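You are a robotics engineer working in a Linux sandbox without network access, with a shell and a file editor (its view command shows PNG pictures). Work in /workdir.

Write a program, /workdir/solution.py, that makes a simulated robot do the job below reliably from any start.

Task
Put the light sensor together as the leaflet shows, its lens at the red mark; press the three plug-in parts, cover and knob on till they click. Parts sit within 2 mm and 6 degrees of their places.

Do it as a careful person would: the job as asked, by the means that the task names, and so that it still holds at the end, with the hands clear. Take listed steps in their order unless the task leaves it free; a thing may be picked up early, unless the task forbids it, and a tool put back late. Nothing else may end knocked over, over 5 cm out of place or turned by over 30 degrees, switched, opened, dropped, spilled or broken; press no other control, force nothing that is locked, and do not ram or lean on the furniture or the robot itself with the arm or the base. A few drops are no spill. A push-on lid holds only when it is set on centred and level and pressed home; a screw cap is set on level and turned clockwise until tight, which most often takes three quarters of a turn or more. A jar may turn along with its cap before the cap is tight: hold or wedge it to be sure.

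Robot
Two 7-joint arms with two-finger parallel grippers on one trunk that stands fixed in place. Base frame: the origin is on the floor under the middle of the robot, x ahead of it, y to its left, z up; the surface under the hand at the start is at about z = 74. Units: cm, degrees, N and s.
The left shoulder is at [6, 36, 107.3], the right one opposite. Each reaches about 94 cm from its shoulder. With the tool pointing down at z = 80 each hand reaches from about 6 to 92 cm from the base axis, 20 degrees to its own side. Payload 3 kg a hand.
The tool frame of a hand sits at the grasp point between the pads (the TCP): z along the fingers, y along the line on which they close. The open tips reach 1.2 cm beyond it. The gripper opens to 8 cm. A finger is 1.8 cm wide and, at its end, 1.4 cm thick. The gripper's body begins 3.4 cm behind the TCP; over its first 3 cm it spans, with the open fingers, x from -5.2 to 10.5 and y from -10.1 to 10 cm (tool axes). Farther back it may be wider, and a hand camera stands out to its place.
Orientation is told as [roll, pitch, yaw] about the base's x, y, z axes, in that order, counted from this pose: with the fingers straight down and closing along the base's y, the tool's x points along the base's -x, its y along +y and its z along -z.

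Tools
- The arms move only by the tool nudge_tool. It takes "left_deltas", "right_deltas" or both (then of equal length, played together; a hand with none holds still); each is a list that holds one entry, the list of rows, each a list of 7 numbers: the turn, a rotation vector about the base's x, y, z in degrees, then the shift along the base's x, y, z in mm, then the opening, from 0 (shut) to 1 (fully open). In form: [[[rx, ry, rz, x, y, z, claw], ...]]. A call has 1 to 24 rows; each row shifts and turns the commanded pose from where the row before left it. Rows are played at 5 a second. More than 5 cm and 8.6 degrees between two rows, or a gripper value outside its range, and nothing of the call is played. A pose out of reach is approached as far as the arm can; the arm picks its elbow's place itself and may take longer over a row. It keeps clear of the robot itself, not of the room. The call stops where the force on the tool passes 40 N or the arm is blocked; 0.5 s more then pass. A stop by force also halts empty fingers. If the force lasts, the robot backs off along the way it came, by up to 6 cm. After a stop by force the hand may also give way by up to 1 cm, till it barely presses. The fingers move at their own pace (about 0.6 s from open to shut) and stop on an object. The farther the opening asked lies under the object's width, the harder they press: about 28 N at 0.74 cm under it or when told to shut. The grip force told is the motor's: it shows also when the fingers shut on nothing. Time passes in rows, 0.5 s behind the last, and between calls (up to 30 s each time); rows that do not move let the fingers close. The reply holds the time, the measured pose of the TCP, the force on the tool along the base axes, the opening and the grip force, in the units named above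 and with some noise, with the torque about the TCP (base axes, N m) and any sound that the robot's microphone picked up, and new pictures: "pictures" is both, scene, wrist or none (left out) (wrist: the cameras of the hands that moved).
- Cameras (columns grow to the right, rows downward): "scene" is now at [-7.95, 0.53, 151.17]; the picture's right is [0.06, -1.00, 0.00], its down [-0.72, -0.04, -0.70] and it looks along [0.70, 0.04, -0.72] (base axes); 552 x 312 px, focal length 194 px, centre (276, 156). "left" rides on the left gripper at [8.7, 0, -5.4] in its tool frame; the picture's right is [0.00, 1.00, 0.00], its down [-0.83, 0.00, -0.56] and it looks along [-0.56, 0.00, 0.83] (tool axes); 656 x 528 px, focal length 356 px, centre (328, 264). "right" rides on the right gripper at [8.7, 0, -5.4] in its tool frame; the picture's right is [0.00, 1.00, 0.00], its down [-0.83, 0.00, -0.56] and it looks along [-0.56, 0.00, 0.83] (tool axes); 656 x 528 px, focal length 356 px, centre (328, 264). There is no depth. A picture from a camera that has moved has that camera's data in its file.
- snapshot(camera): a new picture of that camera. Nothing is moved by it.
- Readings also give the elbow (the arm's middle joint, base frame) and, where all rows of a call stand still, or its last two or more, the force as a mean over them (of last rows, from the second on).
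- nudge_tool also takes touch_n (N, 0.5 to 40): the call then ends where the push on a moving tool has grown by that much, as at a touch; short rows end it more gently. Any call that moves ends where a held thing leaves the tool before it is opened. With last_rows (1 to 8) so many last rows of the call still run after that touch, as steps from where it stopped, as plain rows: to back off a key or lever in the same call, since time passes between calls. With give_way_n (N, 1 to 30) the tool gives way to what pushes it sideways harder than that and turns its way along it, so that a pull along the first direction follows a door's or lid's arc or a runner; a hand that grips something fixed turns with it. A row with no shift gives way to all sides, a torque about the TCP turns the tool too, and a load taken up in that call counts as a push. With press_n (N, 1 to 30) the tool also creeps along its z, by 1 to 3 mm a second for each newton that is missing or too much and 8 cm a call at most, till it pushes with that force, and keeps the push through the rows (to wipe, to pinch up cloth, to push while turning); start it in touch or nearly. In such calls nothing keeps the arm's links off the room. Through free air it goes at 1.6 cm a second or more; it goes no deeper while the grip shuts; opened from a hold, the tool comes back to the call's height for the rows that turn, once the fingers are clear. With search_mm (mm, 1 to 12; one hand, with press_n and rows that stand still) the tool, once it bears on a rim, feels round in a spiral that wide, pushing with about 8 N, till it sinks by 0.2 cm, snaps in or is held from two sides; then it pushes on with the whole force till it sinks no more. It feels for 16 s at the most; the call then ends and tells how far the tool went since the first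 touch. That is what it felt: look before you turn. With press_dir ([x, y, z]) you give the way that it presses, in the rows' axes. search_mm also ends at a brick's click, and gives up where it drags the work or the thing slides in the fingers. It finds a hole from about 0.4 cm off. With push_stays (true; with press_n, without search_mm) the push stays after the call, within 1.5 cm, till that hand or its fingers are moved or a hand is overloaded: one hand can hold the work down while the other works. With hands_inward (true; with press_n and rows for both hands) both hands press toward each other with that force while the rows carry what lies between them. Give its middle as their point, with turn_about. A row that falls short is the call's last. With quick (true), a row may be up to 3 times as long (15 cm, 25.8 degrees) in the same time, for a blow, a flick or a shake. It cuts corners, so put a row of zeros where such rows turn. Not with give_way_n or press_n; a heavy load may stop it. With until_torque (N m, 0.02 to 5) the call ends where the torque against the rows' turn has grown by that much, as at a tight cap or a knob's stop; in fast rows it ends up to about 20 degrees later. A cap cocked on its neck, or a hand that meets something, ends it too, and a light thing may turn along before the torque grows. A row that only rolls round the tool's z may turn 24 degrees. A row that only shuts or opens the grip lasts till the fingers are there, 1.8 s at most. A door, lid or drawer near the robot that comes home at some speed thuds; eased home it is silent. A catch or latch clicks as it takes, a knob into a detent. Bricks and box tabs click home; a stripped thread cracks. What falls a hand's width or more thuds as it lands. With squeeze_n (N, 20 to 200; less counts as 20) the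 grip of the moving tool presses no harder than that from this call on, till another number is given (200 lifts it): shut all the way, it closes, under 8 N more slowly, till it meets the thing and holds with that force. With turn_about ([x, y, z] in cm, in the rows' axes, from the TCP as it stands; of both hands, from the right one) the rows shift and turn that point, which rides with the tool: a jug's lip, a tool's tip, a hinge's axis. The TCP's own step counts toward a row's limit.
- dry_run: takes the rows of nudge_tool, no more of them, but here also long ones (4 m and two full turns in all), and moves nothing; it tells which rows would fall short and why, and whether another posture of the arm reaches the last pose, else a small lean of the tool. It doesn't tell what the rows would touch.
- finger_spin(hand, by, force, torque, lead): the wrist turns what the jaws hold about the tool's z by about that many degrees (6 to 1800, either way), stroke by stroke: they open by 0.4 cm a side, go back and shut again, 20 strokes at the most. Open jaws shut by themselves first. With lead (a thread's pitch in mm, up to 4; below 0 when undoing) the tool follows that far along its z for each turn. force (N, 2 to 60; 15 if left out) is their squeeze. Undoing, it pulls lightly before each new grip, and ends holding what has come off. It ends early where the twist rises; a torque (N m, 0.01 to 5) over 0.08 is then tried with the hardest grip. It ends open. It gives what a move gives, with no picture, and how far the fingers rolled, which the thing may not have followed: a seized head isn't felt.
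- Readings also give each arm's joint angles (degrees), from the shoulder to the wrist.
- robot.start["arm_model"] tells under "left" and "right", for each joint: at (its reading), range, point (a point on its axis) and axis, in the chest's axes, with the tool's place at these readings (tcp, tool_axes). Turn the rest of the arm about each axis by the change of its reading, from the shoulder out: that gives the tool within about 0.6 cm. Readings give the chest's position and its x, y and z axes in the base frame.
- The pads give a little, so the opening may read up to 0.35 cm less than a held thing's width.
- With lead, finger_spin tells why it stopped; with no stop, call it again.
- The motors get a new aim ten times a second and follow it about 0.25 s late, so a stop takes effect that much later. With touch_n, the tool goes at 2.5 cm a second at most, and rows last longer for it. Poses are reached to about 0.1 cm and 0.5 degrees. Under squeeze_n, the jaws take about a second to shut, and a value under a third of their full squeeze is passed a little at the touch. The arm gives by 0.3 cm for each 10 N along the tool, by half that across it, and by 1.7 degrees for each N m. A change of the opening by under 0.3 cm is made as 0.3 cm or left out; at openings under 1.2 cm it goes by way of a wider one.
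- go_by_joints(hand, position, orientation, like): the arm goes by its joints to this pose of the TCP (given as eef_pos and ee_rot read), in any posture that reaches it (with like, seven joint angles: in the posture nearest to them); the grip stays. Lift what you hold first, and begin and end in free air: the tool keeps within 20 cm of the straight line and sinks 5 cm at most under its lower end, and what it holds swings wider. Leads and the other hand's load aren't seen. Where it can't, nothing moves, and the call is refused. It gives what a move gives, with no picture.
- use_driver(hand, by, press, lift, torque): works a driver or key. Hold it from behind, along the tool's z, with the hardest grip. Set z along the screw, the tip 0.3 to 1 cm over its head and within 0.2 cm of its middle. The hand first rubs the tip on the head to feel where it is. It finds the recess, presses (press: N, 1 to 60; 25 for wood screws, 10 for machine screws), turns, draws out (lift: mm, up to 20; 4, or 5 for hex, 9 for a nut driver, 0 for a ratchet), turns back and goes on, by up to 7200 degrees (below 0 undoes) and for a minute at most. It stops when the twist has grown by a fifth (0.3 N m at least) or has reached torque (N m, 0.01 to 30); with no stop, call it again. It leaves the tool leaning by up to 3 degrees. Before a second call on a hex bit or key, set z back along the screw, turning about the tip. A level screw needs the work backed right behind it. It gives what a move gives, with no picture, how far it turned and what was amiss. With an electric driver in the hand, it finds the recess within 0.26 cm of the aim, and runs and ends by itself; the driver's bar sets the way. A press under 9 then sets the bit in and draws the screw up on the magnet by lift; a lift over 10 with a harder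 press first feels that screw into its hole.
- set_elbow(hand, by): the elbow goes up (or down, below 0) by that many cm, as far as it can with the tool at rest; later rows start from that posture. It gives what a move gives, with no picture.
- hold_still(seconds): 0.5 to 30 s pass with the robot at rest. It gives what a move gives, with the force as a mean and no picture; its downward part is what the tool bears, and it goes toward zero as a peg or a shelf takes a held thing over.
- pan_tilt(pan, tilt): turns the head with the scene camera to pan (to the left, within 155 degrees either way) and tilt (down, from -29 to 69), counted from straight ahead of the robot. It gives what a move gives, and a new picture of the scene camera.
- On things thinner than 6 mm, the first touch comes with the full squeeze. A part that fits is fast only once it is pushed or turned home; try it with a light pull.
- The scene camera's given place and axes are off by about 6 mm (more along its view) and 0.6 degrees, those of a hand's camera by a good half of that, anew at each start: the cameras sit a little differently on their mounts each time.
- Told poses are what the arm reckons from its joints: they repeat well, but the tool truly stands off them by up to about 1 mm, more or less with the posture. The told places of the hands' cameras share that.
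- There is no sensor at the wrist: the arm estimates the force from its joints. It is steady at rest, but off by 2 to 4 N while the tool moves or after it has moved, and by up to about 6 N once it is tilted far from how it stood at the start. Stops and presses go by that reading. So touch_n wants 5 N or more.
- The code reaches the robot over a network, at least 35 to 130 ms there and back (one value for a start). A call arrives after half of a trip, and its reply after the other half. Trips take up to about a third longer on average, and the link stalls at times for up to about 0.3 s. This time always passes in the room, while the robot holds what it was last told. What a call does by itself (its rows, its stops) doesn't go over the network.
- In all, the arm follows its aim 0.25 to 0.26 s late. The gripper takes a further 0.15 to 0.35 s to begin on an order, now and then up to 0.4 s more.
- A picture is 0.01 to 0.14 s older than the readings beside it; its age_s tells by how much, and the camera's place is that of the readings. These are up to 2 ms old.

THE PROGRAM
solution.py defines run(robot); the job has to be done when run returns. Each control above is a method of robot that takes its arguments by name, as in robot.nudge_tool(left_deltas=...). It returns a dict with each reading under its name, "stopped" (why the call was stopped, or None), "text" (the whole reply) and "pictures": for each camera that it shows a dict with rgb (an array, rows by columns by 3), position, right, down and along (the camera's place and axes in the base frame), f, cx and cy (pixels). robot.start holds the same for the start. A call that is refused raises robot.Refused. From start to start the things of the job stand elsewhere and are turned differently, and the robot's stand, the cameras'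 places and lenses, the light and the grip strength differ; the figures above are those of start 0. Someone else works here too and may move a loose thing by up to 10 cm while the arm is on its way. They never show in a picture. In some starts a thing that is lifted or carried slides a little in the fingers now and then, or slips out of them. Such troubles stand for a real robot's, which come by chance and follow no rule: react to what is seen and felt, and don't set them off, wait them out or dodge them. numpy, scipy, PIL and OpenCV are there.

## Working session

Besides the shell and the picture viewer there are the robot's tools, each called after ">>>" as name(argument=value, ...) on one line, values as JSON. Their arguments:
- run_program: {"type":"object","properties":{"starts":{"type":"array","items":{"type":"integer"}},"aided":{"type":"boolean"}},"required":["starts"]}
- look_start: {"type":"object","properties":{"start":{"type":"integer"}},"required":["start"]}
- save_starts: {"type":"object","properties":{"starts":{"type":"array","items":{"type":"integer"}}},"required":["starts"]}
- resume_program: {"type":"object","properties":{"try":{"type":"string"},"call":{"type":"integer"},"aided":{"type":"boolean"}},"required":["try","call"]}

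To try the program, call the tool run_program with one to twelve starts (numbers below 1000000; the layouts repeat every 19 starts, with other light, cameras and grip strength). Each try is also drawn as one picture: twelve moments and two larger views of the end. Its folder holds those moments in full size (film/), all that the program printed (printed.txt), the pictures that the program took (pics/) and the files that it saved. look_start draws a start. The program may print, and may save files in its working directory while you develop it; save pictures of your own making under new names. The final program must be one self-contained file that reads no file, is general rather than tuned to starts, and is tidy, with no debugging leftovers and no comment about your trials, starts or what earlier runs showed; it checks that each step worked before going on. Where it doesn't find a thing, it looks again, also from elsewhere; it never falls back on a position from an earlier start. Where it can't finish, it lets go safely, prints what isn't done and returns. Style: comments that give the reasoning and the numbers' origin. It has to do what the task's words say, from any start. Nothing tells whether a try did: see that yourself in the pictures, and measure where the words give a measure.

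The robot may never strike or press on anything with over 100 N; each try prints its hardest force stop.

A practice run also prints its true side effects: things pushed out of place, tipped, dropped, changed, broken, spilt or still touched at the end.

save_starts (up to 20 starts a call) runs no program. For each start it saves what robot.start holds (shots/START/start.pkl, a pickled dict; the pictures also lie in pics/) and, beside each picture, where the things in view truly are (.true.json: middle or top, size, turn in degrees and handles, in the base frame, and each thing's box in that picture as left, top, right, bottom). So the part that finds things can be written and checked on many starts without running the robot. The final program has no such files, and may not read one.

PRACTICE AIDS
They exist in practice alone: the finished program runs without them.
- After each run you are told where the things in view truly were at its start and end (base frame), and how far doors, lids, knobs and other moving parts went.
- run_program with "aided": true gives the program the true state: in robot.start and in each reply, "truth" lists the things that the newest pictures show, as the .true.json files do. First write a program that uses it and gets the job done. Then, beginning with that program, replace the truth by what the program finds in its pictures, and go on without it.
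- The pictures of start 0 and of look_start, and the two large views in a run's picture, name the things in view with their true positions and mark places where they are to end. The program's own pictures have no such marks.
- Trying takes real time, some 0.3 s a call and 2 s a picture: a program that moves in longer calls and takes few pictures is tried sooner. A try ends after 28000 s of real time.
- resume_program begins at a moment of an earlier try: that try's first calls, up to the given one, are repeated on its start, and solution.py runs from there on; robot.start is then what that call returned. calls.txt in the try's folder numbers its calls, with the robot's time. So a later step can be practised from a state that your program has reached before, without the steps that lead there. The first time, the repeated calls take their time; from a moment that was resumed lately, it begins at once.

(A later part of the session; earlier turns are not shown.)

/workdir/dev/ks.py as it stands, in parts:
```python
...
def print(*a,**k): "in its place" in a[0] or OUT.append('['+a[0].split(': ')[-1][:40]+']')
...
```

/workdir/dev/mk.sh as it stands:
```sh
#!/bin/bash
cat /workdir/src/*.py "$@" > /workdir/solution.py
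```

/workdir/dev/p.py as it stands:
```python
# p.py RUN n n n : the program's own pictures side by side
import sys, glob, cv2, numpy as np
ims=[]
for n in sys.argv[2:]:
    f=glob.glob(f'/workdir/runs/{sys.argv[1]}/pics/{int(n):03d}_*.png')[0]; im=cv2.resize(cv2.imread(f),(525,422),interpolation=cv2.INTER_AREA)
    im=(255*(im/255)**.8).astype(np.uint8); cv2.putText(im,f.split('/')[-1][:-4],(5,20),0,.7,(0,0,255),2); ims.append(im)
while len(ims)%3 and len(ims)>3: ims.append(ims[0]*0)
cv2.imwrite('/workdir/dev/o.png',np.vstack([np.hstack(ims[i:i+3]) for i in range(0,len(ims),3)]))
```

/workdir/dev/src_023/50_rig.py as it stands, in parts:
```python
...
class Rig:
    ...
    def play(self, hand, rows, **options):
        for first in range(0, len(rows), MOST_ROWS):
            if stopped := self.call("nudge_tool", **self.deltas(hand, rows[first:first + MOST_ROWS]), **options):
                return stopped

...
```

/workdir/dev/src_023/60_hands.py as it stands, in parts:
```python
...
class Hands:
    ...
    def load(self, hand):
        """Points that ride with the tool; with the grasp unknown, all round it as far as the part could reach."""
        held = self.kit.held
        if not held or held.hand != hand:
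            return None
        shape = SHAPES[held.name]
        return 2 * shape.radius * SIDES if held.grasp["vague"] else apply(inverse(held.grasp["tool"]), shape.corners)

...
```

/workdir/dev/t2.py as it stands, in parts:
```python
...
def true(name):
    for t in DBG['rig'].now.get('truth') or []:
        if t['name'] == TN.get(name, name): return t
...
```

View /workdir/dev/o.png

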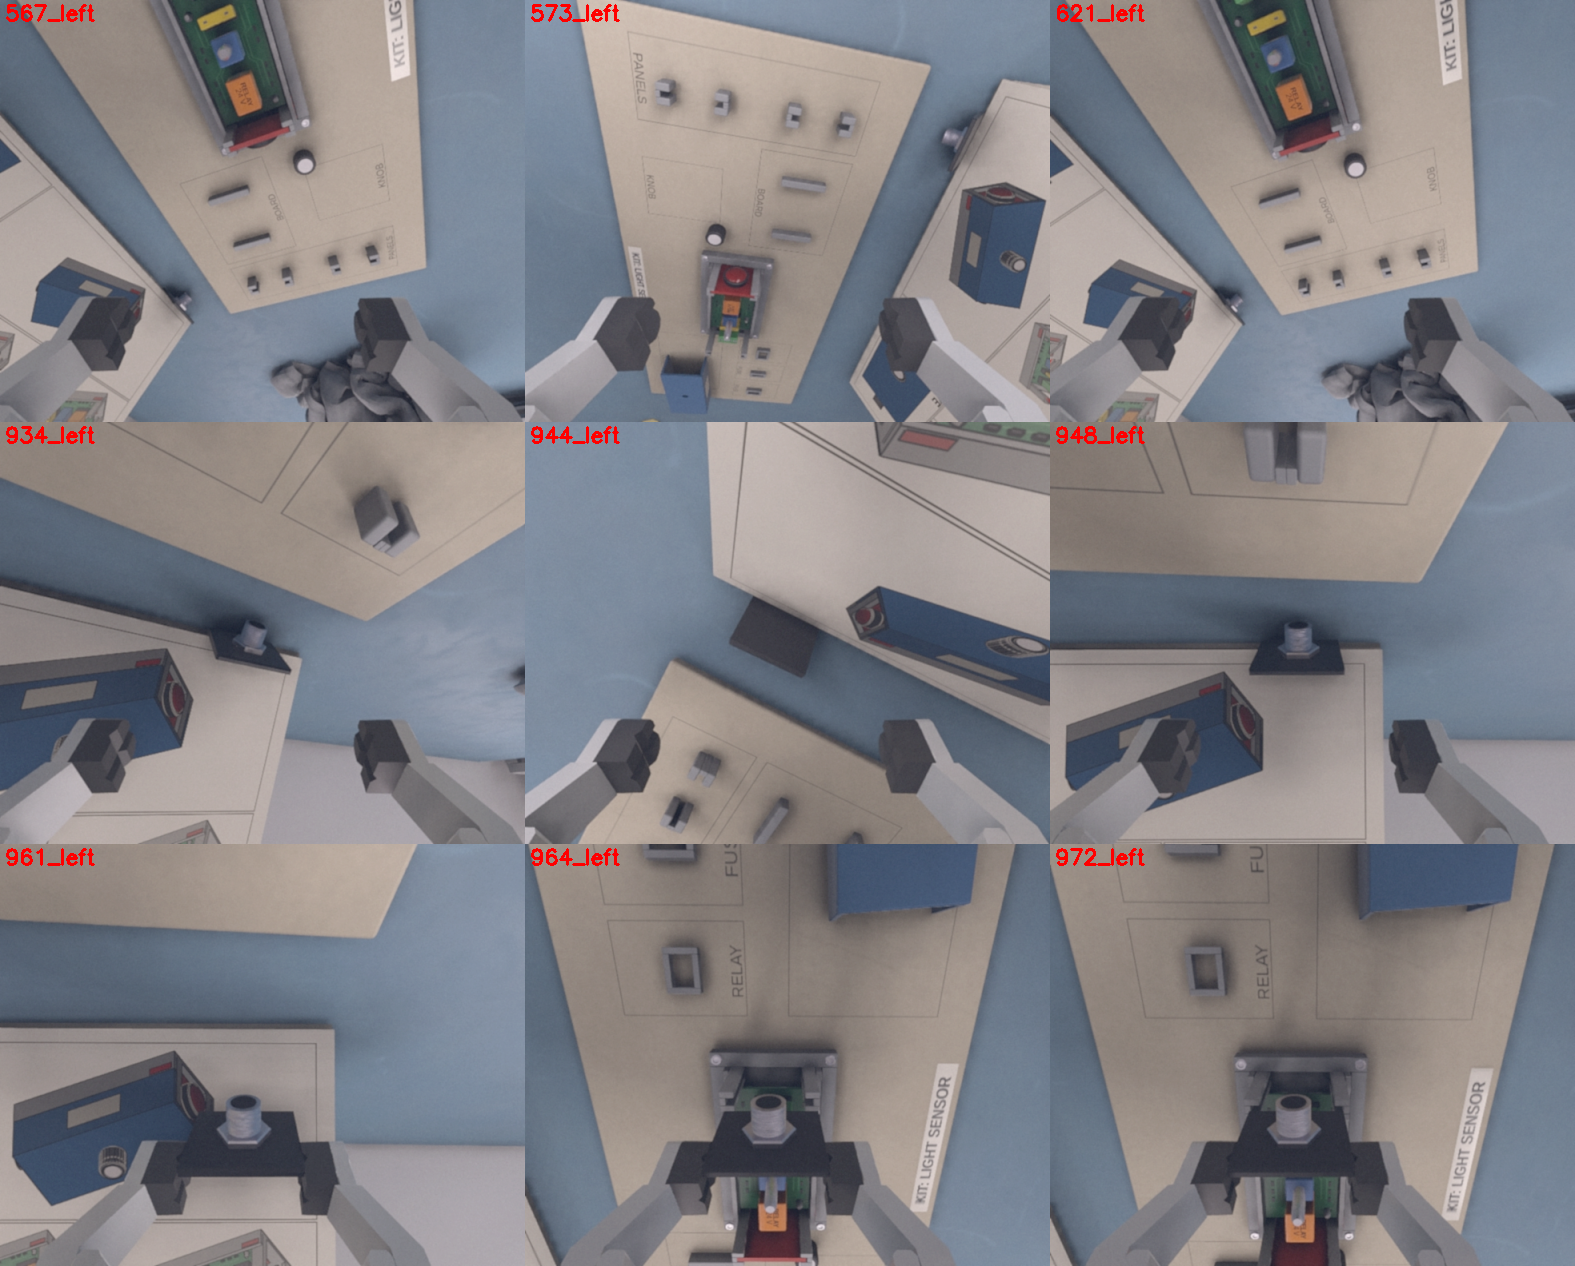

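```bash
cd /workdir && python dev/p.py 024_start113 988 1003 1006 1012 1029 1035; cat runs/024_start113/pics/988_left.json | head -c 600; echo; cat src/32_find.py
```

```text
{"position": [63.82, -12.36, 89.47], "right": [-1.0, -0.0005, 0.0004], "down": [-0.0004, 0.9449, 0.3273], "along": [-0.0005, 0.3273, -0.9449], "f": 355.7, "cx": 328.0, "cy": 264.0, "age_s": 0.12}


# --------------------------------------------------------------------------
# Finding a part: colour says roughly how it lies, edges say exactly
# --------------------------------------------------------------------------

# In this order the telling colours come first, and the dark parts are sought in what is left.
MAIN_STUFF = {"board": "board", "cover": "blue", "lens panel": "red", "relay": "orange", "plug": "green",
              "fuse": "yellow", "socket panel": "slate", "knob": "dark"}
SIDES = spread_directions(200).astype(np.float32)
CUBE_TURNS = Rotation.create_group("O").as_matrix()
# Every way that a part may lie, about 17 degrees apart.
ALL_TURNS = np.array([turn(Z, yaw) @ tool_axes(up, X + 0.1 * Y).T for yaw in range(0, 360, 15)
                      for up in np.vstack([np.eye(3), -np.eye(3), spread_directions(110)])])
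FLAT_TURNS = ALL_TURNS[np.abs(ALL_TURNS[:, 2]).max(1) > 0.9999]
CLEAR_OUTLINE = 0.47  # in close views a right fit has over half its outline on edges, one 0.4 cm off under 0.44


class Fit(NamedTuple):
    place: np.ndarray
    gain: float     # cm2 of the right colour less those of the wrong one, summed over the views
    seen: float     # cm2 in sight, summed likewise
    outline: float  # the share of the outline that lies on edges

    @property
    def colour(self):
        return self.gain / (self.seen + 1e-3)

    def merit(self):
        return self.gain * (0.3 + self.outline)

    def sure(self):
        return self.colour > 0.4 and self.outline > 0.6

    def likely(self):
        """Right fits lie well above these shares, and wrong ones have under 0.4 of their outline."""
        return self.gain > 0.3 and self.colour > 0.15 and self.outline > 0.42


def ground(tray, points):
    """The height of the kit board, or beside it of the table, under the points."""
    beside = (np.abs((points - tray[:3, 3]) @ tray[:3, :2]) > TRAY_HALF).any(-1)
    return tray[2, 3] - TRAY_THICKNESS * beside


@functools.cache
def looks(name):
    """The middle of a part's main stuff, points on the part from there, their stuff, and for each
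    of SIDES those that show and how large."""
    shape = SHAPES[name]
    points, normals, areas, stuffs = shape.surface(np.sqrt(shape.surface(0.3)[2].sum() / 420))
    cover = np.array([areas * np.maximum(normals @ side, 0) * ~shape.hides(points + 0.01 * normals, 100 * side)
                      for side in SIDES], np.float32)
    shown = np.argsort(-cover, axis=1)[:, :int(np.percentile((cover > 0).sum(1), 90))]
    main = np.vstack([solid.corners for solid in shape.solids if solid.stuff == MAIN_STUFF[name]])
    pivot = (main.min(0) + main.max(0)) / 2
    return (pivot, (points - pivot).astype(np.float32), np.array([STUFFS.index(s) for s in shape.stuffs])[stuffs],
            shown, np.take_along_axis(cover, shown, 1))


class Search:
    """Looks for one part in some views, among other bodies whose places are known.

    A colour that one of those explains already is little reason for the part to be there, so it
    counts for a fifth, unless the part is `expected` at that very place."""

    def __init__(self, name, views, bodies, tray, expected):
        self.shape, self.main, self.tray = SHAPES[name], STUFFS.index(MAIN_STUFF[name]), tray
        self.pivot, self.points, self.stuffs, self.shown, self.cover = looks(name)
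        self.twins, self.explained = np.array(TWINS[name]), 1 if expected else 0.2
        self.sights = self.all_sights = [(view, *view.scenery(bodies)) for view in views]

    def score(self, middles, axes):
        """For each pose the area that speaks for it less that against it, and the area in sight (cm2)."""
        gain, seen = np.zeros((2, len(middles)))
        for view, blinds, known in self.sights:
            to_camera = inverse(view.camera)
            local, centres = (to_camera[:3, :3] @ axes).astype(np.float32), apply(to_camera, middles).astype(np.float32)
            side = (-(centres[:, None] @ local)[:, 0] @ SIDES.T).argmax(1)
            shown = self.shown[side]
            x, y, z = (local @ self.points[shown].transpose(0, 2, 1) + centres[..., None]).transpose(1, 0, 2)
            scale = np.float32(view.focal) / np.maximum(z, 0.1)
            u, v = ((a * scale + np.float32(c + 0.5)).astype(np.int32) for a, c in zip((x, y), view.centre))
            inside = (u > 0) & (u < view.size[0]) & (v > 0) & (v < view.size[1])
            at, stuffs = (v * int(view.size[0]) + u) * inside, self.stuffs[shown]
            area = self.cover[side] * (inside & (z < blinds.take(at) + 0.4))
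            evidence = EVIDENCE.take(stuffs * EVIDENCE.shape[1] + view.cells.take(at))
            evidence[(evidence > 0) & KIN[stuffs, known.take(at)]] *= self.explained
            gain += (area * evidence).sum(1)
            seen += area.sum(1)
        # What would be sunk in the board or the table is out of sight, and has to count against a pose here.
        points = self.points[::5] @ axes.transpose(0, 2, 1) + middles[:, None]
        sunk = np.clip((ground(self.tray, points) - points[..., 2] - 0.05) / 0.15, 0, 1).mean(1)
        return gain - 4 * sunk * self.cover.sum(1).mean() * len(self.sights), seen

    def distinct(self, axes, gains, count, degrees):
        """Indices of the best orientations, none of them within so many degrees of a better one."""
        free, chosen = np.ones(len(axes), bool), []
        while len(chosen) < count and free.any():
            chosen.append(np.where(free, gains, -np.inf).argmax())
            traces = axes.reshape(-1, 9) @ (axes[chosen[-1]] @ self.twins).reshape(-1, 9).T
            free &= traces.max(1) < 1 + 2 * np.cos(np.radians(degrees))
        return chosen

    def climb(self, middles, axes, spread, keep, rounds=9, level=False):
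        """Random search from each start, narrowing as it goes; gives the `keep` best different poses.

        With `level` the part only slides and turns on the ground."""
        chance, tries = np.random.default_rng(0), 36
        for step in range(rounds):
            scale = spread * 0.12 ** (step / (rounds - 1))
            shifts = chance.normal(size=(len(middles), tries, 3)) * scale
            spins = chance.normal(size=(len(middles), tries, 3)) * min(0.25, scale / (0.7 * self.shape.radius))
            shifts[:, 0] = spins[:, 0] = 0
            if level:
                shifts[..., 2] = spins[..., :2] = 0
            tried = Rotation.from_rotvec(spins.reshape(-1, 3)).as_matrix() @ np.repeat(axes, tries, 0)
            gain = self.score((middles[:, None] + shifts).reshape(-1, 3), tried)[0].reshape(-1, tries)
            elite = np.argsort(-gain, axis=1)[:, :4, None]
            middles = middles + np.take_along_axis(shifts, elite, 1).mean(1)
            axes = Rotation.from_rotvec(np.take_along_axis(spins, elite, 1).mean(1)).as_matrix() @ axes
            best = self.distinct(axes, np.sort(gain)[:, -4:].mean(1), max(keep, int(0.75 * len(middles))), 12)
            middles, axes = middles[best], axes[best]
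        return [pose(m - a @ self.pivot, a) for m, a in zip(middles[:keep], axes[:keep])]

    def spots(self, relief, count):
        """The likeliest places of the part's middle: on top of what is known, where most views see its main colour."""
        cell = 0.4
        grid = np.meshgrid(np.arange(-26, 22, cell), np.arange(-32, 32, cell), np.arange(0.25, 3, 0.5), indexing="ij")
        points, votes, voters = np.stack(grid, -1) + self.tray[:3, 3] * (1, 1, 0), 0, 1.5
        points[..., 2] += relief.under(points)
        for view, blinds, known in self.all_sights:
            local = apply(inverse(view.camera), points)
            pixels = view.pixels(local)
            seen = view.inside(pixels) & (local[..., 2] > 3) & (local[..., 2] < view.read(blinds, pixels) + 0.5)
            there = (EVIDENCE[self.main].take(view.cells) > 0) & ~KIN[self.main].take(known)
            votes, voters = votes + seen * view.read(there, pixels), voters + seen
        size = self.shape.radius / 3
        votes = (votes / voters) ** 3 * (points[..., 2] < self.tray[2, 3] + 6)
        heaps = gaussian_filter(votes, (size / cell, size / cell, size / 0.7), mode="constant")
        found, least = [], max(0.001, 0.2 * heaps.max())
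        while len(found) < count and heaps.max() > least:
            spot = peak = points[np.unravel_index(heaps.argmax(), heaps.shape)]
            for _ in range(4):  # on to the middle of the votes that one such part could cover
                near = np.linalg.norm((points - spot)[..., :2], axis=-1) < self.shape.radius
                spot = np.average(points[near], 0, votes[near] + 1e-9)
            heaps[near | (np.linalg.norm((points - peak)[..., :2], axis=-1) < self.shape.radius)] = 0
            found.append(spot)
        return found

    def focus(self, spot, count=5):
        """From here on only the nearest views that show the spot are used."""
        def rank(sight):
            view, blinds, _ = sight
            local = apply(inverse(view.camera), spot + self.shape.radius / 2 * np.vstack([np.eye(3), -X, -Y]))
            pixels = view.pixels(local)
            shows = view.inside(pixels) & (local[:, 2] > 2) & (local[:, 2] < view.read(blinds, pixels) + 0.5)
            return shows.mean() / np.linalg.norm(local[0])
        self.sights = [sight for sight in sorted(self.all_sights, key=rank, reverse=True)[:count] if rank(sight) > 0]

    def settle(self, place, firm=firmness(0.5, 20), reaches=(3, 2, 1.5, 1, 1, 0.7, 0.7)):
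        """Fits the edges from a rough pose."""
        views, blinds = [s[0] for s in self.sights], [s[1] for s in self.sights]
        (place,), (outline,) = adjust([self.shape], [place], [firm], views, blinds, reaches)
        (gain,), (seen,) = self.score(apply(place, [self.pivot]), place[None, :3, :3])
        return Fit(place, gain, seen, outline)

    def by_edges(self, starts, reach):
        """Of the fits from poses that are off by up to `reach` pixels, the one with the clearest outline.

        For a part among grey walls or between fingers, where little of its colour shows."""
        fits = [self.settle(start, firmness(0.15, 2.5), (*range(reach, 1, -1), 1.5, 1, 0.7, 0.7)) for start in starts]
        return max(fits, key=lambda fit: fit.outline)

    def right_way_up(self, panel):
        """A panel's pose or its upside-down one. They differ by a 0.08 cm bevel and by 0.15 cm at the boss,
        so each view is fitted by itself: then only the shape counts, not the camera's place."""
        def borne_out(place):
            share = np.zeros(2)
            for view, blinds, _ in self.sights:
                (own,), _ = adjust([self.shape], [place], [firmness(0.03, 0.5)], [view], [blinds], (1, 0.7, 0.7))
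                points, ways, outline = view.edges(self.shape, own, blinds)
                share += sum(view.pull(points, ways, counted, 0.6)[2] for counted in (outline, np.ones_like(outline)))
            return share[0] / (share[1] + 1)
        return max((self.settle(start, firmness(0.2, 5), (2, 1.5, 1, 1, 0.7, 0.7)).place
                    for start in (panel, panel @ UPSIDE_DOWN)), key=borne_out)

    def around(self, spot):
        """The fits near a spot, best first, with nothing known of how the part is turned."""
        self.focus(spot, 4)
        floors = ground(self.tray, spot + self.shape.radius / 2 * np.array([X, Y, -X, -Y]))
        spread, roughs = 0.2 + 0.15 * self.shape.radius, []
        # Most parts lie flat on the ground; the others lean on something, and may lie higher.
        for turns, floor, level in ((FLAT_TURNS, floors.max(), True), (ALL_TURNS, floors.mean(), False)):
            middles = np.tile(spot, (len(turns), 1))
            middles[:, 2] = np.maximum(floor - (turns[:, 2] @ self.points.T).min(1), 0 if level else spot[2] - 0.6)
            best = self.distinct(turns, self.score(middles, turns)[0], 20, 30)
            roughs.append(self.climb(middles[best], turns[best], spread, 3, level=level))
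        self.focus(spot, 7)
        fits = [self.settle(rough) for rough in roughs[0]] + [self.polish(roughs[1][0], 0.35)]
        return self.look_alikes(max(fits, key=Fit.merit).place)

    def polish(self, place, spread):
        """The fit that colour and edges lead to from a pose that is off by about `spread` cm."""
        return self.settle(self.climb(apply(place, [self.pivot]), place[None, :3, :3], spread, 1, 12)[0])

    def look_alikes(self, place):
        """These parts are nearly boxes, so what fits next best is a quarter or a half turn away."""
        middles, axes = np.tile(apply(place, self.pivot), (24, 1)), place[:3, :3] @ CUBE_TURNS
        best = self.distinct(axes, self.score(middles, axes)[0], 10, 45)
        fits = [self.settle(rough) for rough in [place] + self.climb(middles[best], axes[best], 0.2, 4, 6)]
        best = self.distinct(np.array([fit.place[:3, :3] for fit in fits]), [fit.merit() for fit in fits], 4, 45)
        return [fits[i] for i in best]


def laid_flat(name, place, tray):
    """The pose made level and set on the ground if it is nearly so, which is surer than any fit; else None."""
    k = np.abs(place[2, :3]).argmax()
    if name in PANELS and k != 1:  # on its edge it leans in its holder
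        return None
    up = place[:3, k] * np.sign(place[2, k])
    middle = apply(place, SHAPES[name].middle)
    level = turned_about(place, middle, Rotation.align_vectors([Z], [up])[0].as_matrix())
    corners = apply(level, SHAPES[name].corners)
    drop = (corners[:, 2] - ground(tray, corners)).min()
    return shifted(level, -Z * drop) if up[2] > np.cos(np.radians(4)) and abs(drop) < 0.15 else None
```

View /workdir/dev/o.png

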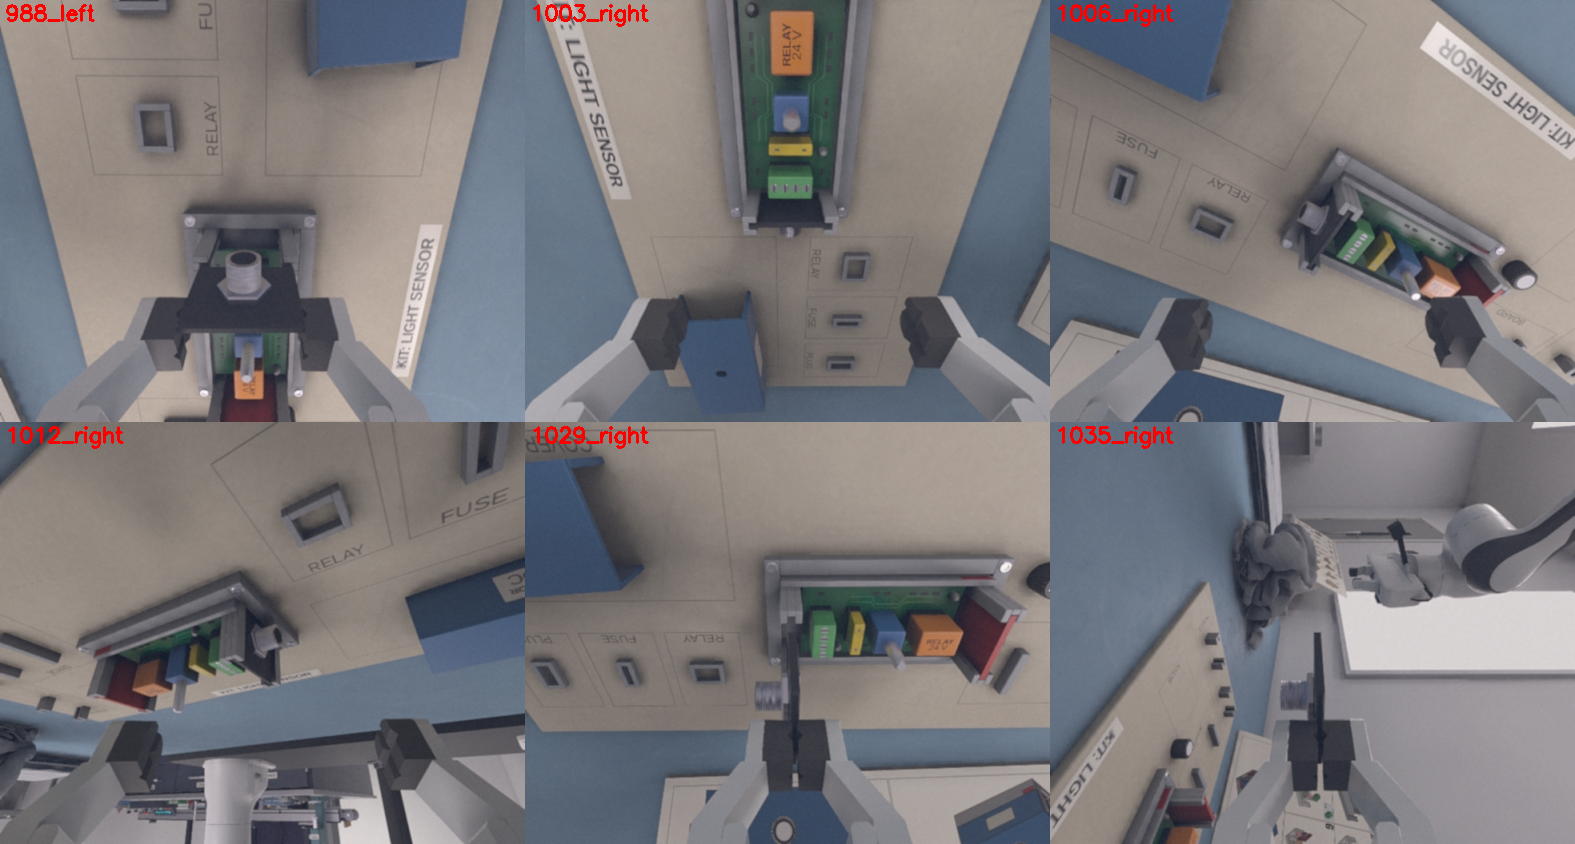

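```bash
cd /workdir && cat > solution.py <<'E'
def run(robot):
    for r in (robot.start, robot.snapshot(camera="right"), robot.snapshot(camera="left")):
        for t in r.get("truth") or []:
            if "panel" in t["name"]:
                print({k: v for k, v in t.items() if k != "box"})
E
sed -n 1030,1062p runs/024_start113/calls.txt | tr '\n' ';' | sed 's/nudge_tool/N/g; s/dry_run/d/g'; tail -1 runs/024_start113/calls.txt; python - <<'E'
import json,glob
for f in sorted(glob.glob('/workdir/shots/*/pics/*.true.json'))[:1]:
    t=json.load(open(f)); t=t if isinstance(t,list) else t.get('things',t)
    print([x for x in t if 'socket' in x['name']])
E
```

```text
1030 1921.3 s go_by_joints;1031 1921.7 s d;1032 1927.2 s N;1033 1928.1 s N;1034 1928.6 s d;1035 1933.4 s N;1036 1934.3 s N;1037 1934.6 s d;1038 1938.4 s N;1039 1939.4 s N;1040 1939.8 s d;1041 1942.7 s N;1042 1943.7 s N;1043 1945.2 s d;1044 1947.8 s N;1045 1948.7 s N;1046 1949.2 s d;1047 1953.3 s N;1048 1954.3 s N;1049 1954.7 s d;1050 1959.3 s N;1051 1960.2 s N;1052 1962.2 s d;1053 1965.7 s N;1054 1966.9 s go_by_joints;1055 1967.1 s d;1056 1973.3 s N;1057 1974.3 s N;1058 1975.3 s N;1059 1977.3 s N;1060 1978.5 s N;1061 1979.3 s N;1062 1980.0 s N;1202 2215.8 s nudge_tool
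[{'name': 'socket panel', 'centre': [69.7, 17.8, 75.7], 'size': [1.6, 3.9, 3.4], 'yaw': -12.0, 'tilt': 41, 'foot_top_z': [73.9, 77.5], 'box': [296, 238, 333, 271]}]
```

>>> resume_program(try="024_start113", call=1042, aided=true)

```text
start 113: the program ran to its end; ended at 1944 s after 2 calls; force stops 1, the hardest at 40 N; side effects: none; picture: runs/025_start113/film.png
truly, at the start (base frame, cm): lens panel middle [62.1, 15.9, 75.2], turned 32.0 degrees; socket panel middle [78.6, 19.7, 75.0], turned -177.0 degrees; circuit board middle [68.5, 11.5, 77.7], turned -90.0 degrees; relay middle [71.9, 0.4, 75.5], turned -47.0 degrees; blade fuse middle [72.1, -15.5, 75.1], turned -78.0 degrees; terminal plug middle [68.4, -9.1, 75.3], turned -11.0 degrees; sensor cover middle [59.1, -19.5, 76.1], turned 94.0 degrees; trimmer knob middle [61.8, 7.9, 75.4], turned 169.0 degrees; grey t-shirt middle [60.7, 46.7, 78.4], its own corners (two of the hem, then the upper outer ends) [[61.6, 37.3, 74.4], [58.8, 47.8, 74.2], [73.6, 38.7, 75.2], [54.7, 39.8, 74.1]], the middle of its top edge [63.9, 57.8, 74.4], 12% lying open; sensor base middle [64.0, -1.0, 76.7], turned -90.0 degrees; yellow cloth middle [56.6, -47.9, 75.7], its own corners [[66.7, -45.4, 74.8], [64.6, -53.4, 74.1], [51.4, -51.5, 74.1], [51.7, -37.9, 74.1]], 29% lying open; sensor kit board middle [64.0, -1.0, 75.1], turned -90.0 degrees
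truly, at the end (base frame, cm): lens panel middle [63.8, 4.2, 76.8], turned -90.0 degrees; socket panel middle [63.8, -6.7, 76.8], turned -90.0 degrees; circuit board middle [63.8, -1.1, 77.7], turned -90.0 degrees; relay middle [63.8, 1.3, 77.0], turned 90.0 degrees; blade fuse middle [63.8, -2.7, 76.8], turned -90.0 degrees; terminal plug middle [63.8, -4.4, 76.9], turned -91.0 degrees; sensor cover middle [58.8, -19.5, 76.1], turned 94.0 degrees; sensor base middle [63.8, -1.1, 76.7], turned -90.0 degrees; sensor kit board middle [63.8, -1.0, 75.1], turned -90.0 degrees; grey t-shirt middle [60.8, 46.7, 78.3], its own corners (two of the hem, then the upper outer ends) [[61.6, 37.3, 74.4], [58.8, 47.8, 74.2], [73.7, 38.7, 75.2], [54.7, 39.8, 74.1]], the middle of its top edge [63.9, 57.8, 74.4], 12% lying open; sensor leaflet middle [90.7, 3.5, 87.3], turned -87.0 degrees; folded grey t-shirt middle [45.3, 73.1, 76.9], turned -89.0 degrees; folded grey t-shirt middle [45.9, 73.8, 75.0], turned -91.0 degrees; yellow cloth middle [56.6, -47.9, 75.7], its own corners [[66.7, -45.4, 74.8], [64.6, -53.4, 74.1], [51.4, -51.5, 74.1], [51.7, -37.9, 74.1]], 29% lying open
{'name': 'lens panel', 'centre': [63.8, 4.2, 76.8], 'size': [0.9, 3.9, 3.4], 'yaw': -90.0, 'tilt': 1, 'foot_top_z': [75.1, 78.6]}
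{'name': 'socket panel', 'centre': [63.8, -6.7, 76.8], 'size': [1.6, 3.9, 3.4], 'yaw': -90.0, 'tilt': 0, 'foot_top_z': [75.1, 78.5]}
{'name': 'lens panel', 'centre': [63.8, 4.2, 76.8], 'size': [0.9, 3.9, 3.4], 'yaw': -90.0, 'tilt': 1, 'foot_top_z': [75.1, 78.6]}
{'name': 'socket panel', 'centre': [63.8, -6.7, 76.8], 'size': [1.6, 3.9, 3.4], 'yaw': -90.0, 'tilt': 0, 'foot_top_z': [75.1, 78.5]}
{'name': 'lens panel', 'centre': [63.8, 4.2, 76.8], 'size': [0.9, 3.9, 3.4], 'yaw': -90.0, 'tilt': 1, 'foot_top_z': [75.1, 78.6]}
{'name': 'socket panel', 'centre': [63.8, -6.7, 76.8], 'size': [1.6, 3.9, 3.4], 'yaw': -90.0, 'tilt': 0, 'foot_top_z': [75.1, 78.5]}
```

```bash
cd /workdir && dev/mk.sh dev/tail.py
```

```text
(no output)
```

>>> run_program(starts=[113], aided=true)

```text
start 113: the program ran to its end; ended at 1346 s after 814 calls; force stops 0; side effects: none; picture: runs/026_start113/film.png
truly, at the start (base frame, cm): lens panel middle [62.1, 15.9, 75.2], turned 32.0 degrees; socket panel middle [78.6, 19.7, 75.0], turned -177.0 degrees; circuit board middle [68.5, 11.5, 77.7], turned -90.0 degrees; relay middle [71.9, 0.4, 75.5], turned -47.0 degrees; blade fuse middle [72.1, -15.5, 75.1], turned -78.0 degrees; terminal plug middle [68.4, -9.1, 75.3], turned -11.0 degrees; sensor cover middle [59.1, -19.5, 76.1], turned 94.0 degrees; trimmer knob middle [61.8, 7.9, 75.4], turned 169.0 degrees; grey t-shirt middle [60.7, 46.7, 78.4], its own corners (two of the hem, then the upper outer ends) [[61.6, 37.3, 74.4], [58.8, 47.8, 74.2], [73.6, 38.7, 75.2], [54.7, 39.8, 74.1]], the middle of its top edge [63.9, 57.8, 74.4], 12% lying open; sensor base middle [64.0, -1.0, 76.7], turned -90.0 degrees; yellow cloth middle [56.6, -47.9, 75.7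], its own corners [[66.7, -45.4, 74.8], [64.6, -53.4, 74.1], [51.4, -51.5, 74.1], [51.7, -37.9, 74.1]], 29% lying open; sensor kit board middle [64.0, -1.0, 75.1], turned -90.0 degrees
truly, at the end (base frame, cm): lens panel middle [64.0, 4.4, 76.8], turned -90.0 degrees; circuit board middle [64.1, -0.9, 77.7], turned -90.0 degrees; sensor cover middle [64.1, -0.9, 77.6], turned 90.0 degrees; trimmer knob middle [64.1, -0.9, 79.7], turned 134.0 degrees; grey t-shirt middle [60.7, 46.7, 78.4], its own corners (two of the hem, then the upper outer ends) [[61.6, 37.3, 74.4], [58.8, 47.8, 74.2], [73.6, 38.7, 75.2], [54.7, 39.8, 74.1]], the middle of its top edge [63.9, 57.8, 74.4], 12% lying open; yellow cloth middle [56.6, -47.9, 75.7], its own corners [[66.7, -45.4, 74.8], [64.6, -53.4, 74.1], [51.4, -51.5, 74.1], [51.7, -37.9, 74.1]], 29% lying open; folded grey t-shirt middle [45.3, 73.1, 76.9], turned -89.0 degrees; folded grey t-shirt middle [45.9, 73.8, 75.0], turned -91.0 degrees
814 calls 1 troubles 8 seated
```

```bash
cd /workdir && dev/mk.sh && cmp solution.py dev/final_023.py && echo restored; d=$(ls -d runs/026_*); grep -v "grip\|probe\|route\|repose" $d/log.txt | cut -c1-170 | head -120
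```

```text
restored
  0 INSTALL board
  0 SURVEY
 30 cal [64.02 -0.95 74.81  0.02 -0.07 -0.13] [ 0.01 -0.    0.01  0.06 -0.08  0.01] [81.51  1.41 74.06  0.32  0.01  3.28]
 30 find board [68.56 11.56 77.72] t0 (err [0.06 0.06 0.02] t0) 0.62/0.56/1.00 0.44/0.41/0.59
 30 find cover [ 59.07 -19.49  76.13] t0 (err [-0.03  0.01  0.03] t0) 0.39/0.66/1.00 0.29/0.35/0.47
 30 find lens panel [62.15 15.96 75.32] t90 (err [0.05 0.06 0.12] t90) 0.57/0.74/1.00 0.58/0.67/0.92
 30 find relay [71.96  0.44 75.54] t90 (err [0.06 0.04 0.04] t90) 0.77/0.69/1.00 0.48/0.27/0.35
 30 find plug [68.43 -9.14 75.33] t90 (err [ 0.03 -0.04  0.03] t90) 0.66/0.71/1.00 0.42/0.54/0.52
 30 find fuse [ 72.06 -15.52  75.06] t92 (err [-0.04 -0.02 -0.04] t90) 0.77/0.68/1.00 0.41/0.57/0.44
 30 find socket panel [78.65 19.77 75.07] t142 (err [0.05 0.07 0.07] t141) -0.38/0.17/-1.00 -0.37/0.17/-1.04
 30 find knob [61.84  7.95 75.49] t0 (err [0.04 0.05 0.09] t0) 0.10/0.31/1.00 0.10/0.31/0.99
 43 refit board True [68.56 11.54 77.73] t0 (err [0.06 0.04 0.03] t0) 0.70/0.55/1.00 0.47/0.29/0.47 
 43 gone socket panel fit -0.3/-0.03/0.62
 43 find socket panel [ 58.34 -14.07  75.74] t69 0.01/0.27/1.00 -0.24/0.35/-30.59
 43 PICK board left
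 47   onto left board fit 83.9/0.71/0.56 x1.4 c0.10 g0.50 s0.00 
 56   hold board [ 0.04 -0.    0.01  0.15  0.44  0.07] c0.09 1.37 err [ 0.05 -0.04  0.02]
 56 INSERT
 59   hold board [ 0.03 -0.   -0.01  0.18 -0.09  0.09] c0.09 1.37 err [ 0.01 -0.02  0.04]
 67   hold board [-0.   -0.01  0.01  0.73 -0.66  0.26] c0.09 1.37 err [-0.02 -0.01 -0.03]
 86 refit board True [63.82 -0.93 78.05] t9 (err [ 0.02 -0.03 -0.05] t9) 0.58/0.47/1.00 0.46/0.25/0.54 [0.2  0.35 9.22]
 86 gone lens panel fit -13.5/-1.01/0.11
 86 find lens panel [56.79 12.59 75.32] t90 (err [-0.01  0.09  0.12] t90) 0.68/0.73/1.00 0.59/0.72/0.77
 86 gone socket panel fit -6.3/-0.31/0.26
 86 find socket panel None 0.29/0.20/1.00 0.29/0.18/0.87
 86 PICK board left
 90   onto left board fit 72.4/0.60/0.44 x1.4 c0.10 g0.50 s0.07 
101   hold board [ 0.04 -0.01  0.02  0.05  0.19  0.07] c0.11 1.34 err [0.05 0.04 0.05]
101 INSERT
104   hold board [ 0.01 -0.01  0.   -0.01 -0.05 -0.01] c0.11 1.34 err [-0.03 -0.    0.02]
112   hold board [-0.04 -0.01  0.03  0.38 -0.3   0.11] c0.10 1.34 err [ 0.01 -0.02  0.03]
131 refit board True [63.97 -1.   77.72] t0 (err [0.07 0.   0.02] t0) 0.60/0.45/1.00 0.43/0.25/0.51 [0.06 0.02 0.31]
131 INSTALL relay
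140 refit relay True [71.97  0.45 75.54] t90 (err [0.07 0.05 0.04] t90) 0.74/0.73/1.00 0.37/0.47/0.37 
140 PICK relay left
144   onto left relay fit 15.7/0.73/0.71 y2.0 c0.24 g0.50 s0.12 
155   hold relay [-0.   -0.    0.05  0.02  0.57 -0.05] c0.24 1.92 err [0.07 0.02 0.03]
155 HAND_OVER
158   hold relay [ 0.01 -0.    0.01  0.05 -0.72 -0.08] c0.24 1.92 err [-0.02 -0.02 -0.04]
167   onto right relay fit 9.5/0.89/0.67 x1.5 c0.27 g0.35 s0.00 
183   hold relay [-0.   -0.    0.04  0.14  0.16 -0.24] c0.24 1.42 err [-0.04  0.01 -0.07]
183 INSERT
187   hold relay [-0.03 -0.01  0.01 -0.15  0.7  -0.28] c0.24 1.42 err [-0.01  0.11 -0.03]
195   hold relay [ 0.02 -0.01  0.   -0.35 -0.74 -0.29] c0.24 1.42 err [ 0.01  0.06 -0.08]
208   CALL nudge_tool  ['heard: snap']
209   push right way 0.08 True moved [ 0.09  0.09 -0.1 ] maxF 19.8 [-0.7, 1.0, 4.8]
220 refit relay True [64.04  1.52 76.94] t0 (err [ 0.04  0.02 -0.06] t0) edges 0.68/0.67 [0.09 0.02 0.3 ]
220 INSTALL fuse
229 refit fuse True [ 72.06 -15.51  75.05] t90 (err [-0.04 -0.01 -0.05] t90) 0.85/0.66/1.00 0.47/0.43/0.34 
229 PICK fuse right
234   onto right fuse fit 11.3/0.86/0.63 x1.9 c1.77 g0.15 s0.06 
240   hold fuse [-0.01  0.01  0.08  0.22  0.02 -0.06] c1.40 1.8 err [-0.02  0.01 -0.04]
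240 HAND_OVER
243   hold fuse [ 0.03  0.01  0.01  0.21 -1.18 -0.02] c1.44 1.8 err [-0.    0.08  0.01]
252   onto left fuse fit 5.0/0.48/0.78 x1.9 c0.93 g0.35 s0.00 
265   hold fuse [-0.   -0.   -0.06  0.12  1.33 -0.09] c1.19 1.8 err [-0.    0.06 -0.04]
265 INSERT
268   hold fuse [ 0.08 -0.   -0.01  0.02 -2.16 -0.05] c1.23 1.8 err [-0.04  0.03  0.01]
274   hold fuse [-0.01  0.   -0.03  0.12 -0.16 -0.1 ] c1.36 1.8 err [-0.03  0.01 -0.02]
290   hold fuse [-0.    0.   -0.01  0.2  -0.07 -0.17] c1.42 1.8 err [0.03 0.09 0.01]
295   CALL nudge_tool stopped in row 2 (left hand): it sank and bears again, or is held from two sides; the commanded pose is now the measured one []
303   CALL nudge_tool  ['heard: snap']
304   push left way 0.18 True moved [ 0.03 -0.12 -0.34] maxF 21.6 [0.4, -0.5, 2.6]
316 refit fuse True [64.04 -2.53 76.77] t1 (err [-0.06 -0.03 -0.03] t0) edges 0.63/0.60 [0.08 0.05 1.05]
316 INSTALL plug
328 refit plug True [68.4  -9.17 75.34] t90 (err [-0.1  -0.07  0.04] t90) 0.72/0.58/1.00 0.33/0.39/0.36 
328 PICK plug right
332   onto right plug fit 12.7/0.71/0.55 x2.0 c0.66 g0.50 s0.09 
337   hold plug [-0.   -0.    0.   -0.13 -0.31  0.05] c0.70 1.92 err [-0.02 -0.1  -0.01]
337 HAND_OVER
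340   hold plug [ 0.01  0.    0.01 -0.   -0.66  0.06] c0.69 1.92 err [-0.07  0.01  0.02]
349   onto left plug fit 9.3/0.74/0.66 x2.0 c0.47 g0.35 s0.00 
367   hold plug [ 0.01 -0.01  0.01  0.05  0.48 -0.03] c0.45 1.92 err [-0.01  0.03 -0.07]
367 INSERT
370   hold plug [ 0.06 -0.   -0.    0.06 -1.48 -0.  ] c0.45 1.92 err [-0.12 -0.02  0.1 ]
374   hold plug [ 0.03  0.01  0.    0.14 -1.37 -0.06] c0.46 1.92 err [-0.01  0.04 -0.01]
388   hold plug [ 0.   -0.    0.    0.1  -0.18 -0.14] c0.45 1.92 err [-0.03 -0.02  0.01]
391   CALL nudge_tool stopped in row 2 (left hand): it sank and bears again, or is held from two sides; the commanded pose is now the measured one []
398   CALL nudge_tool  ['heard: snap']
399   push left way 0.13 True moved [ 0.04 -0.08 -0.16] maxF 17.8 [-2.7, 0.2, 1.2]
410 refit plug True [64.04 -4.22 76.88] t1 (err [-0.06 -0.02 -0.02] t0) edges 0.86/0.57 [0.12 0.06 1.12]
410 INSTALL lens panel
422 refit lens panel True [56.79 12.58 75.32] t90 (err [-0.01 -0.02  0.12] t90) 0.70/0.76/1.00 0.67/0.56/0.78 
422 PICK lens panel left
427   onto left lens panel fit 36.1/0.71/0.74 x3.9 c0.70 g0.50 s0.22 
438   hold lens panel [-0.04  0.01  0.06  0.14 -0.24  0.4 ] c0.51 3.77 err [-0.    0.09  0.05]
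438 HAND_OVER
441   hold lens panel [-0.02  0.    0.01  0.11 -0.19  0.49] c0.50 3.77 err [0.05 0.11 0.03]
450   onto right lens panel fit 6.4/0.24/0.58 x3.9 c0.56 g0.35 s1.36 
468   hold lens panel [-0.   -0.    0.11  0.12 -0.29  0.16] c0.49 3.82 err [-0.02  0.05  0.1 ]
468 INSERT
471   hold lens panel [ 0.02 -0.01 -0.01  0.11 -0.02  0.06] c0.49 3.82 err [-0.03  0.01  0.05]
479   hold lens panel [ 0.01 -0.01 -0.01  0.16 -0.16  0.25] c0.49 3.82 err [-0.03  0.01 -0.  ]
502 refit lens panel True [64.03  4.46 76.81] t1 (err [0.03 0.06 0.01] t1) edges 0.14/0.59 [0.04 0.01 0.63]
502 INSTALL socket panel
502 HUNT socket panel
502 SURVEY
533 cal [64.03 -0.92 74.8   0.01 -0.06 -0.15] [ 0.06  0.04 -0.    0.02 -0.15  0.05] [81.5   1.51 74.06  0.28  0.01  3.22]
533 find socket panel [78.72 19.76 75.06] t140 (err [0.12 0.06 0.06] t141) 0.23/0.58/1.00 0.24/0.47/0.88
553 refit socket panel True [78.84 19.77 74.92] t39 (err [ 0.24  0.07 -0.08] t141) 0.28/0.57/1.00 0.26/0.51/0.87 FLIP 
553 PICK socket panel left
557 !! socket panel: the socket panel has moved
570 refit socket panel True [78.83 19.77 74.93] t40 (err [ 0.23  0.07 -0.07] t141) 0.22/0.61/1.00 0.27/0.45/0.91 
570 PICK socket panel left
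575   onto left socket panel fit 4.0/0.11/0.59 x3.9 c0.75 g0.50 s0.00 
586   hold socket panel [-0.04  0.    0.09 -0.15 -0.07 -0.15] c0.71 3.79 err [ 0.19  0.06 -0.01]
586 INSERT
589   hold socket panel [-0.01 -0.01  0.02 -0.22 -0.2   0.02] c0.70 3.79 err [ 0.04 -0.01 -0.09]
597   hold socket panel [ 0.   -0.01  0.   -0.2  -0.12  0.04] c0.69 3.79 err [ 0.03 -0.02 -0.03]
611   hold socket panel [ 0.01 -0.   -0.14 -0.22  1.99 -0.13] c0.81 3.79 err [-0.04  0.07 -0.22]
634 refit socket panel False [64.07 -6.55 76.78] t0 (err [0.07 1.85 1.08] t41) 0.45/0.18/1.00 0.45/0.19/1.00 [ 0. -0.  0.]
634 find socket panel [64.01 -8.42 75.7 ] t41 (err [ 0.01 -0.02 -0.  ] t41) 0.65/0.73/1.00 0.58/0.33/0.60
634 PICK socket panel left
640   onto left socket panel fit 29.4/0.71/0.72 x3.9 c0.57 g0.50 s0.02 
651   hold socket panel [ 0.02 -0.01 -0.03  0.13 -0.79 -0.32] c0.59 3.82 err [ 0.01  0.05 -0.02]
651 INSERT
655   hold socket panel [-0.01 -0.    0.02  0.16  0.05 -0.2 ] c0.58 3.82 err [ 0.03 -0.07  0.02]
663   hold socket panel [-0.02  0.    0.    0.22  0.39 -0.14] c0.58 3.82 err [-0.02  0.01 -0.04]
684 refit socket panel True [64.05 -6.58 76.81] t0 (err [0.05 0.02 0.01] t1) edges 0.36/0.57 [0.05 0.03 0.53]
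684 INSTALL cover
```

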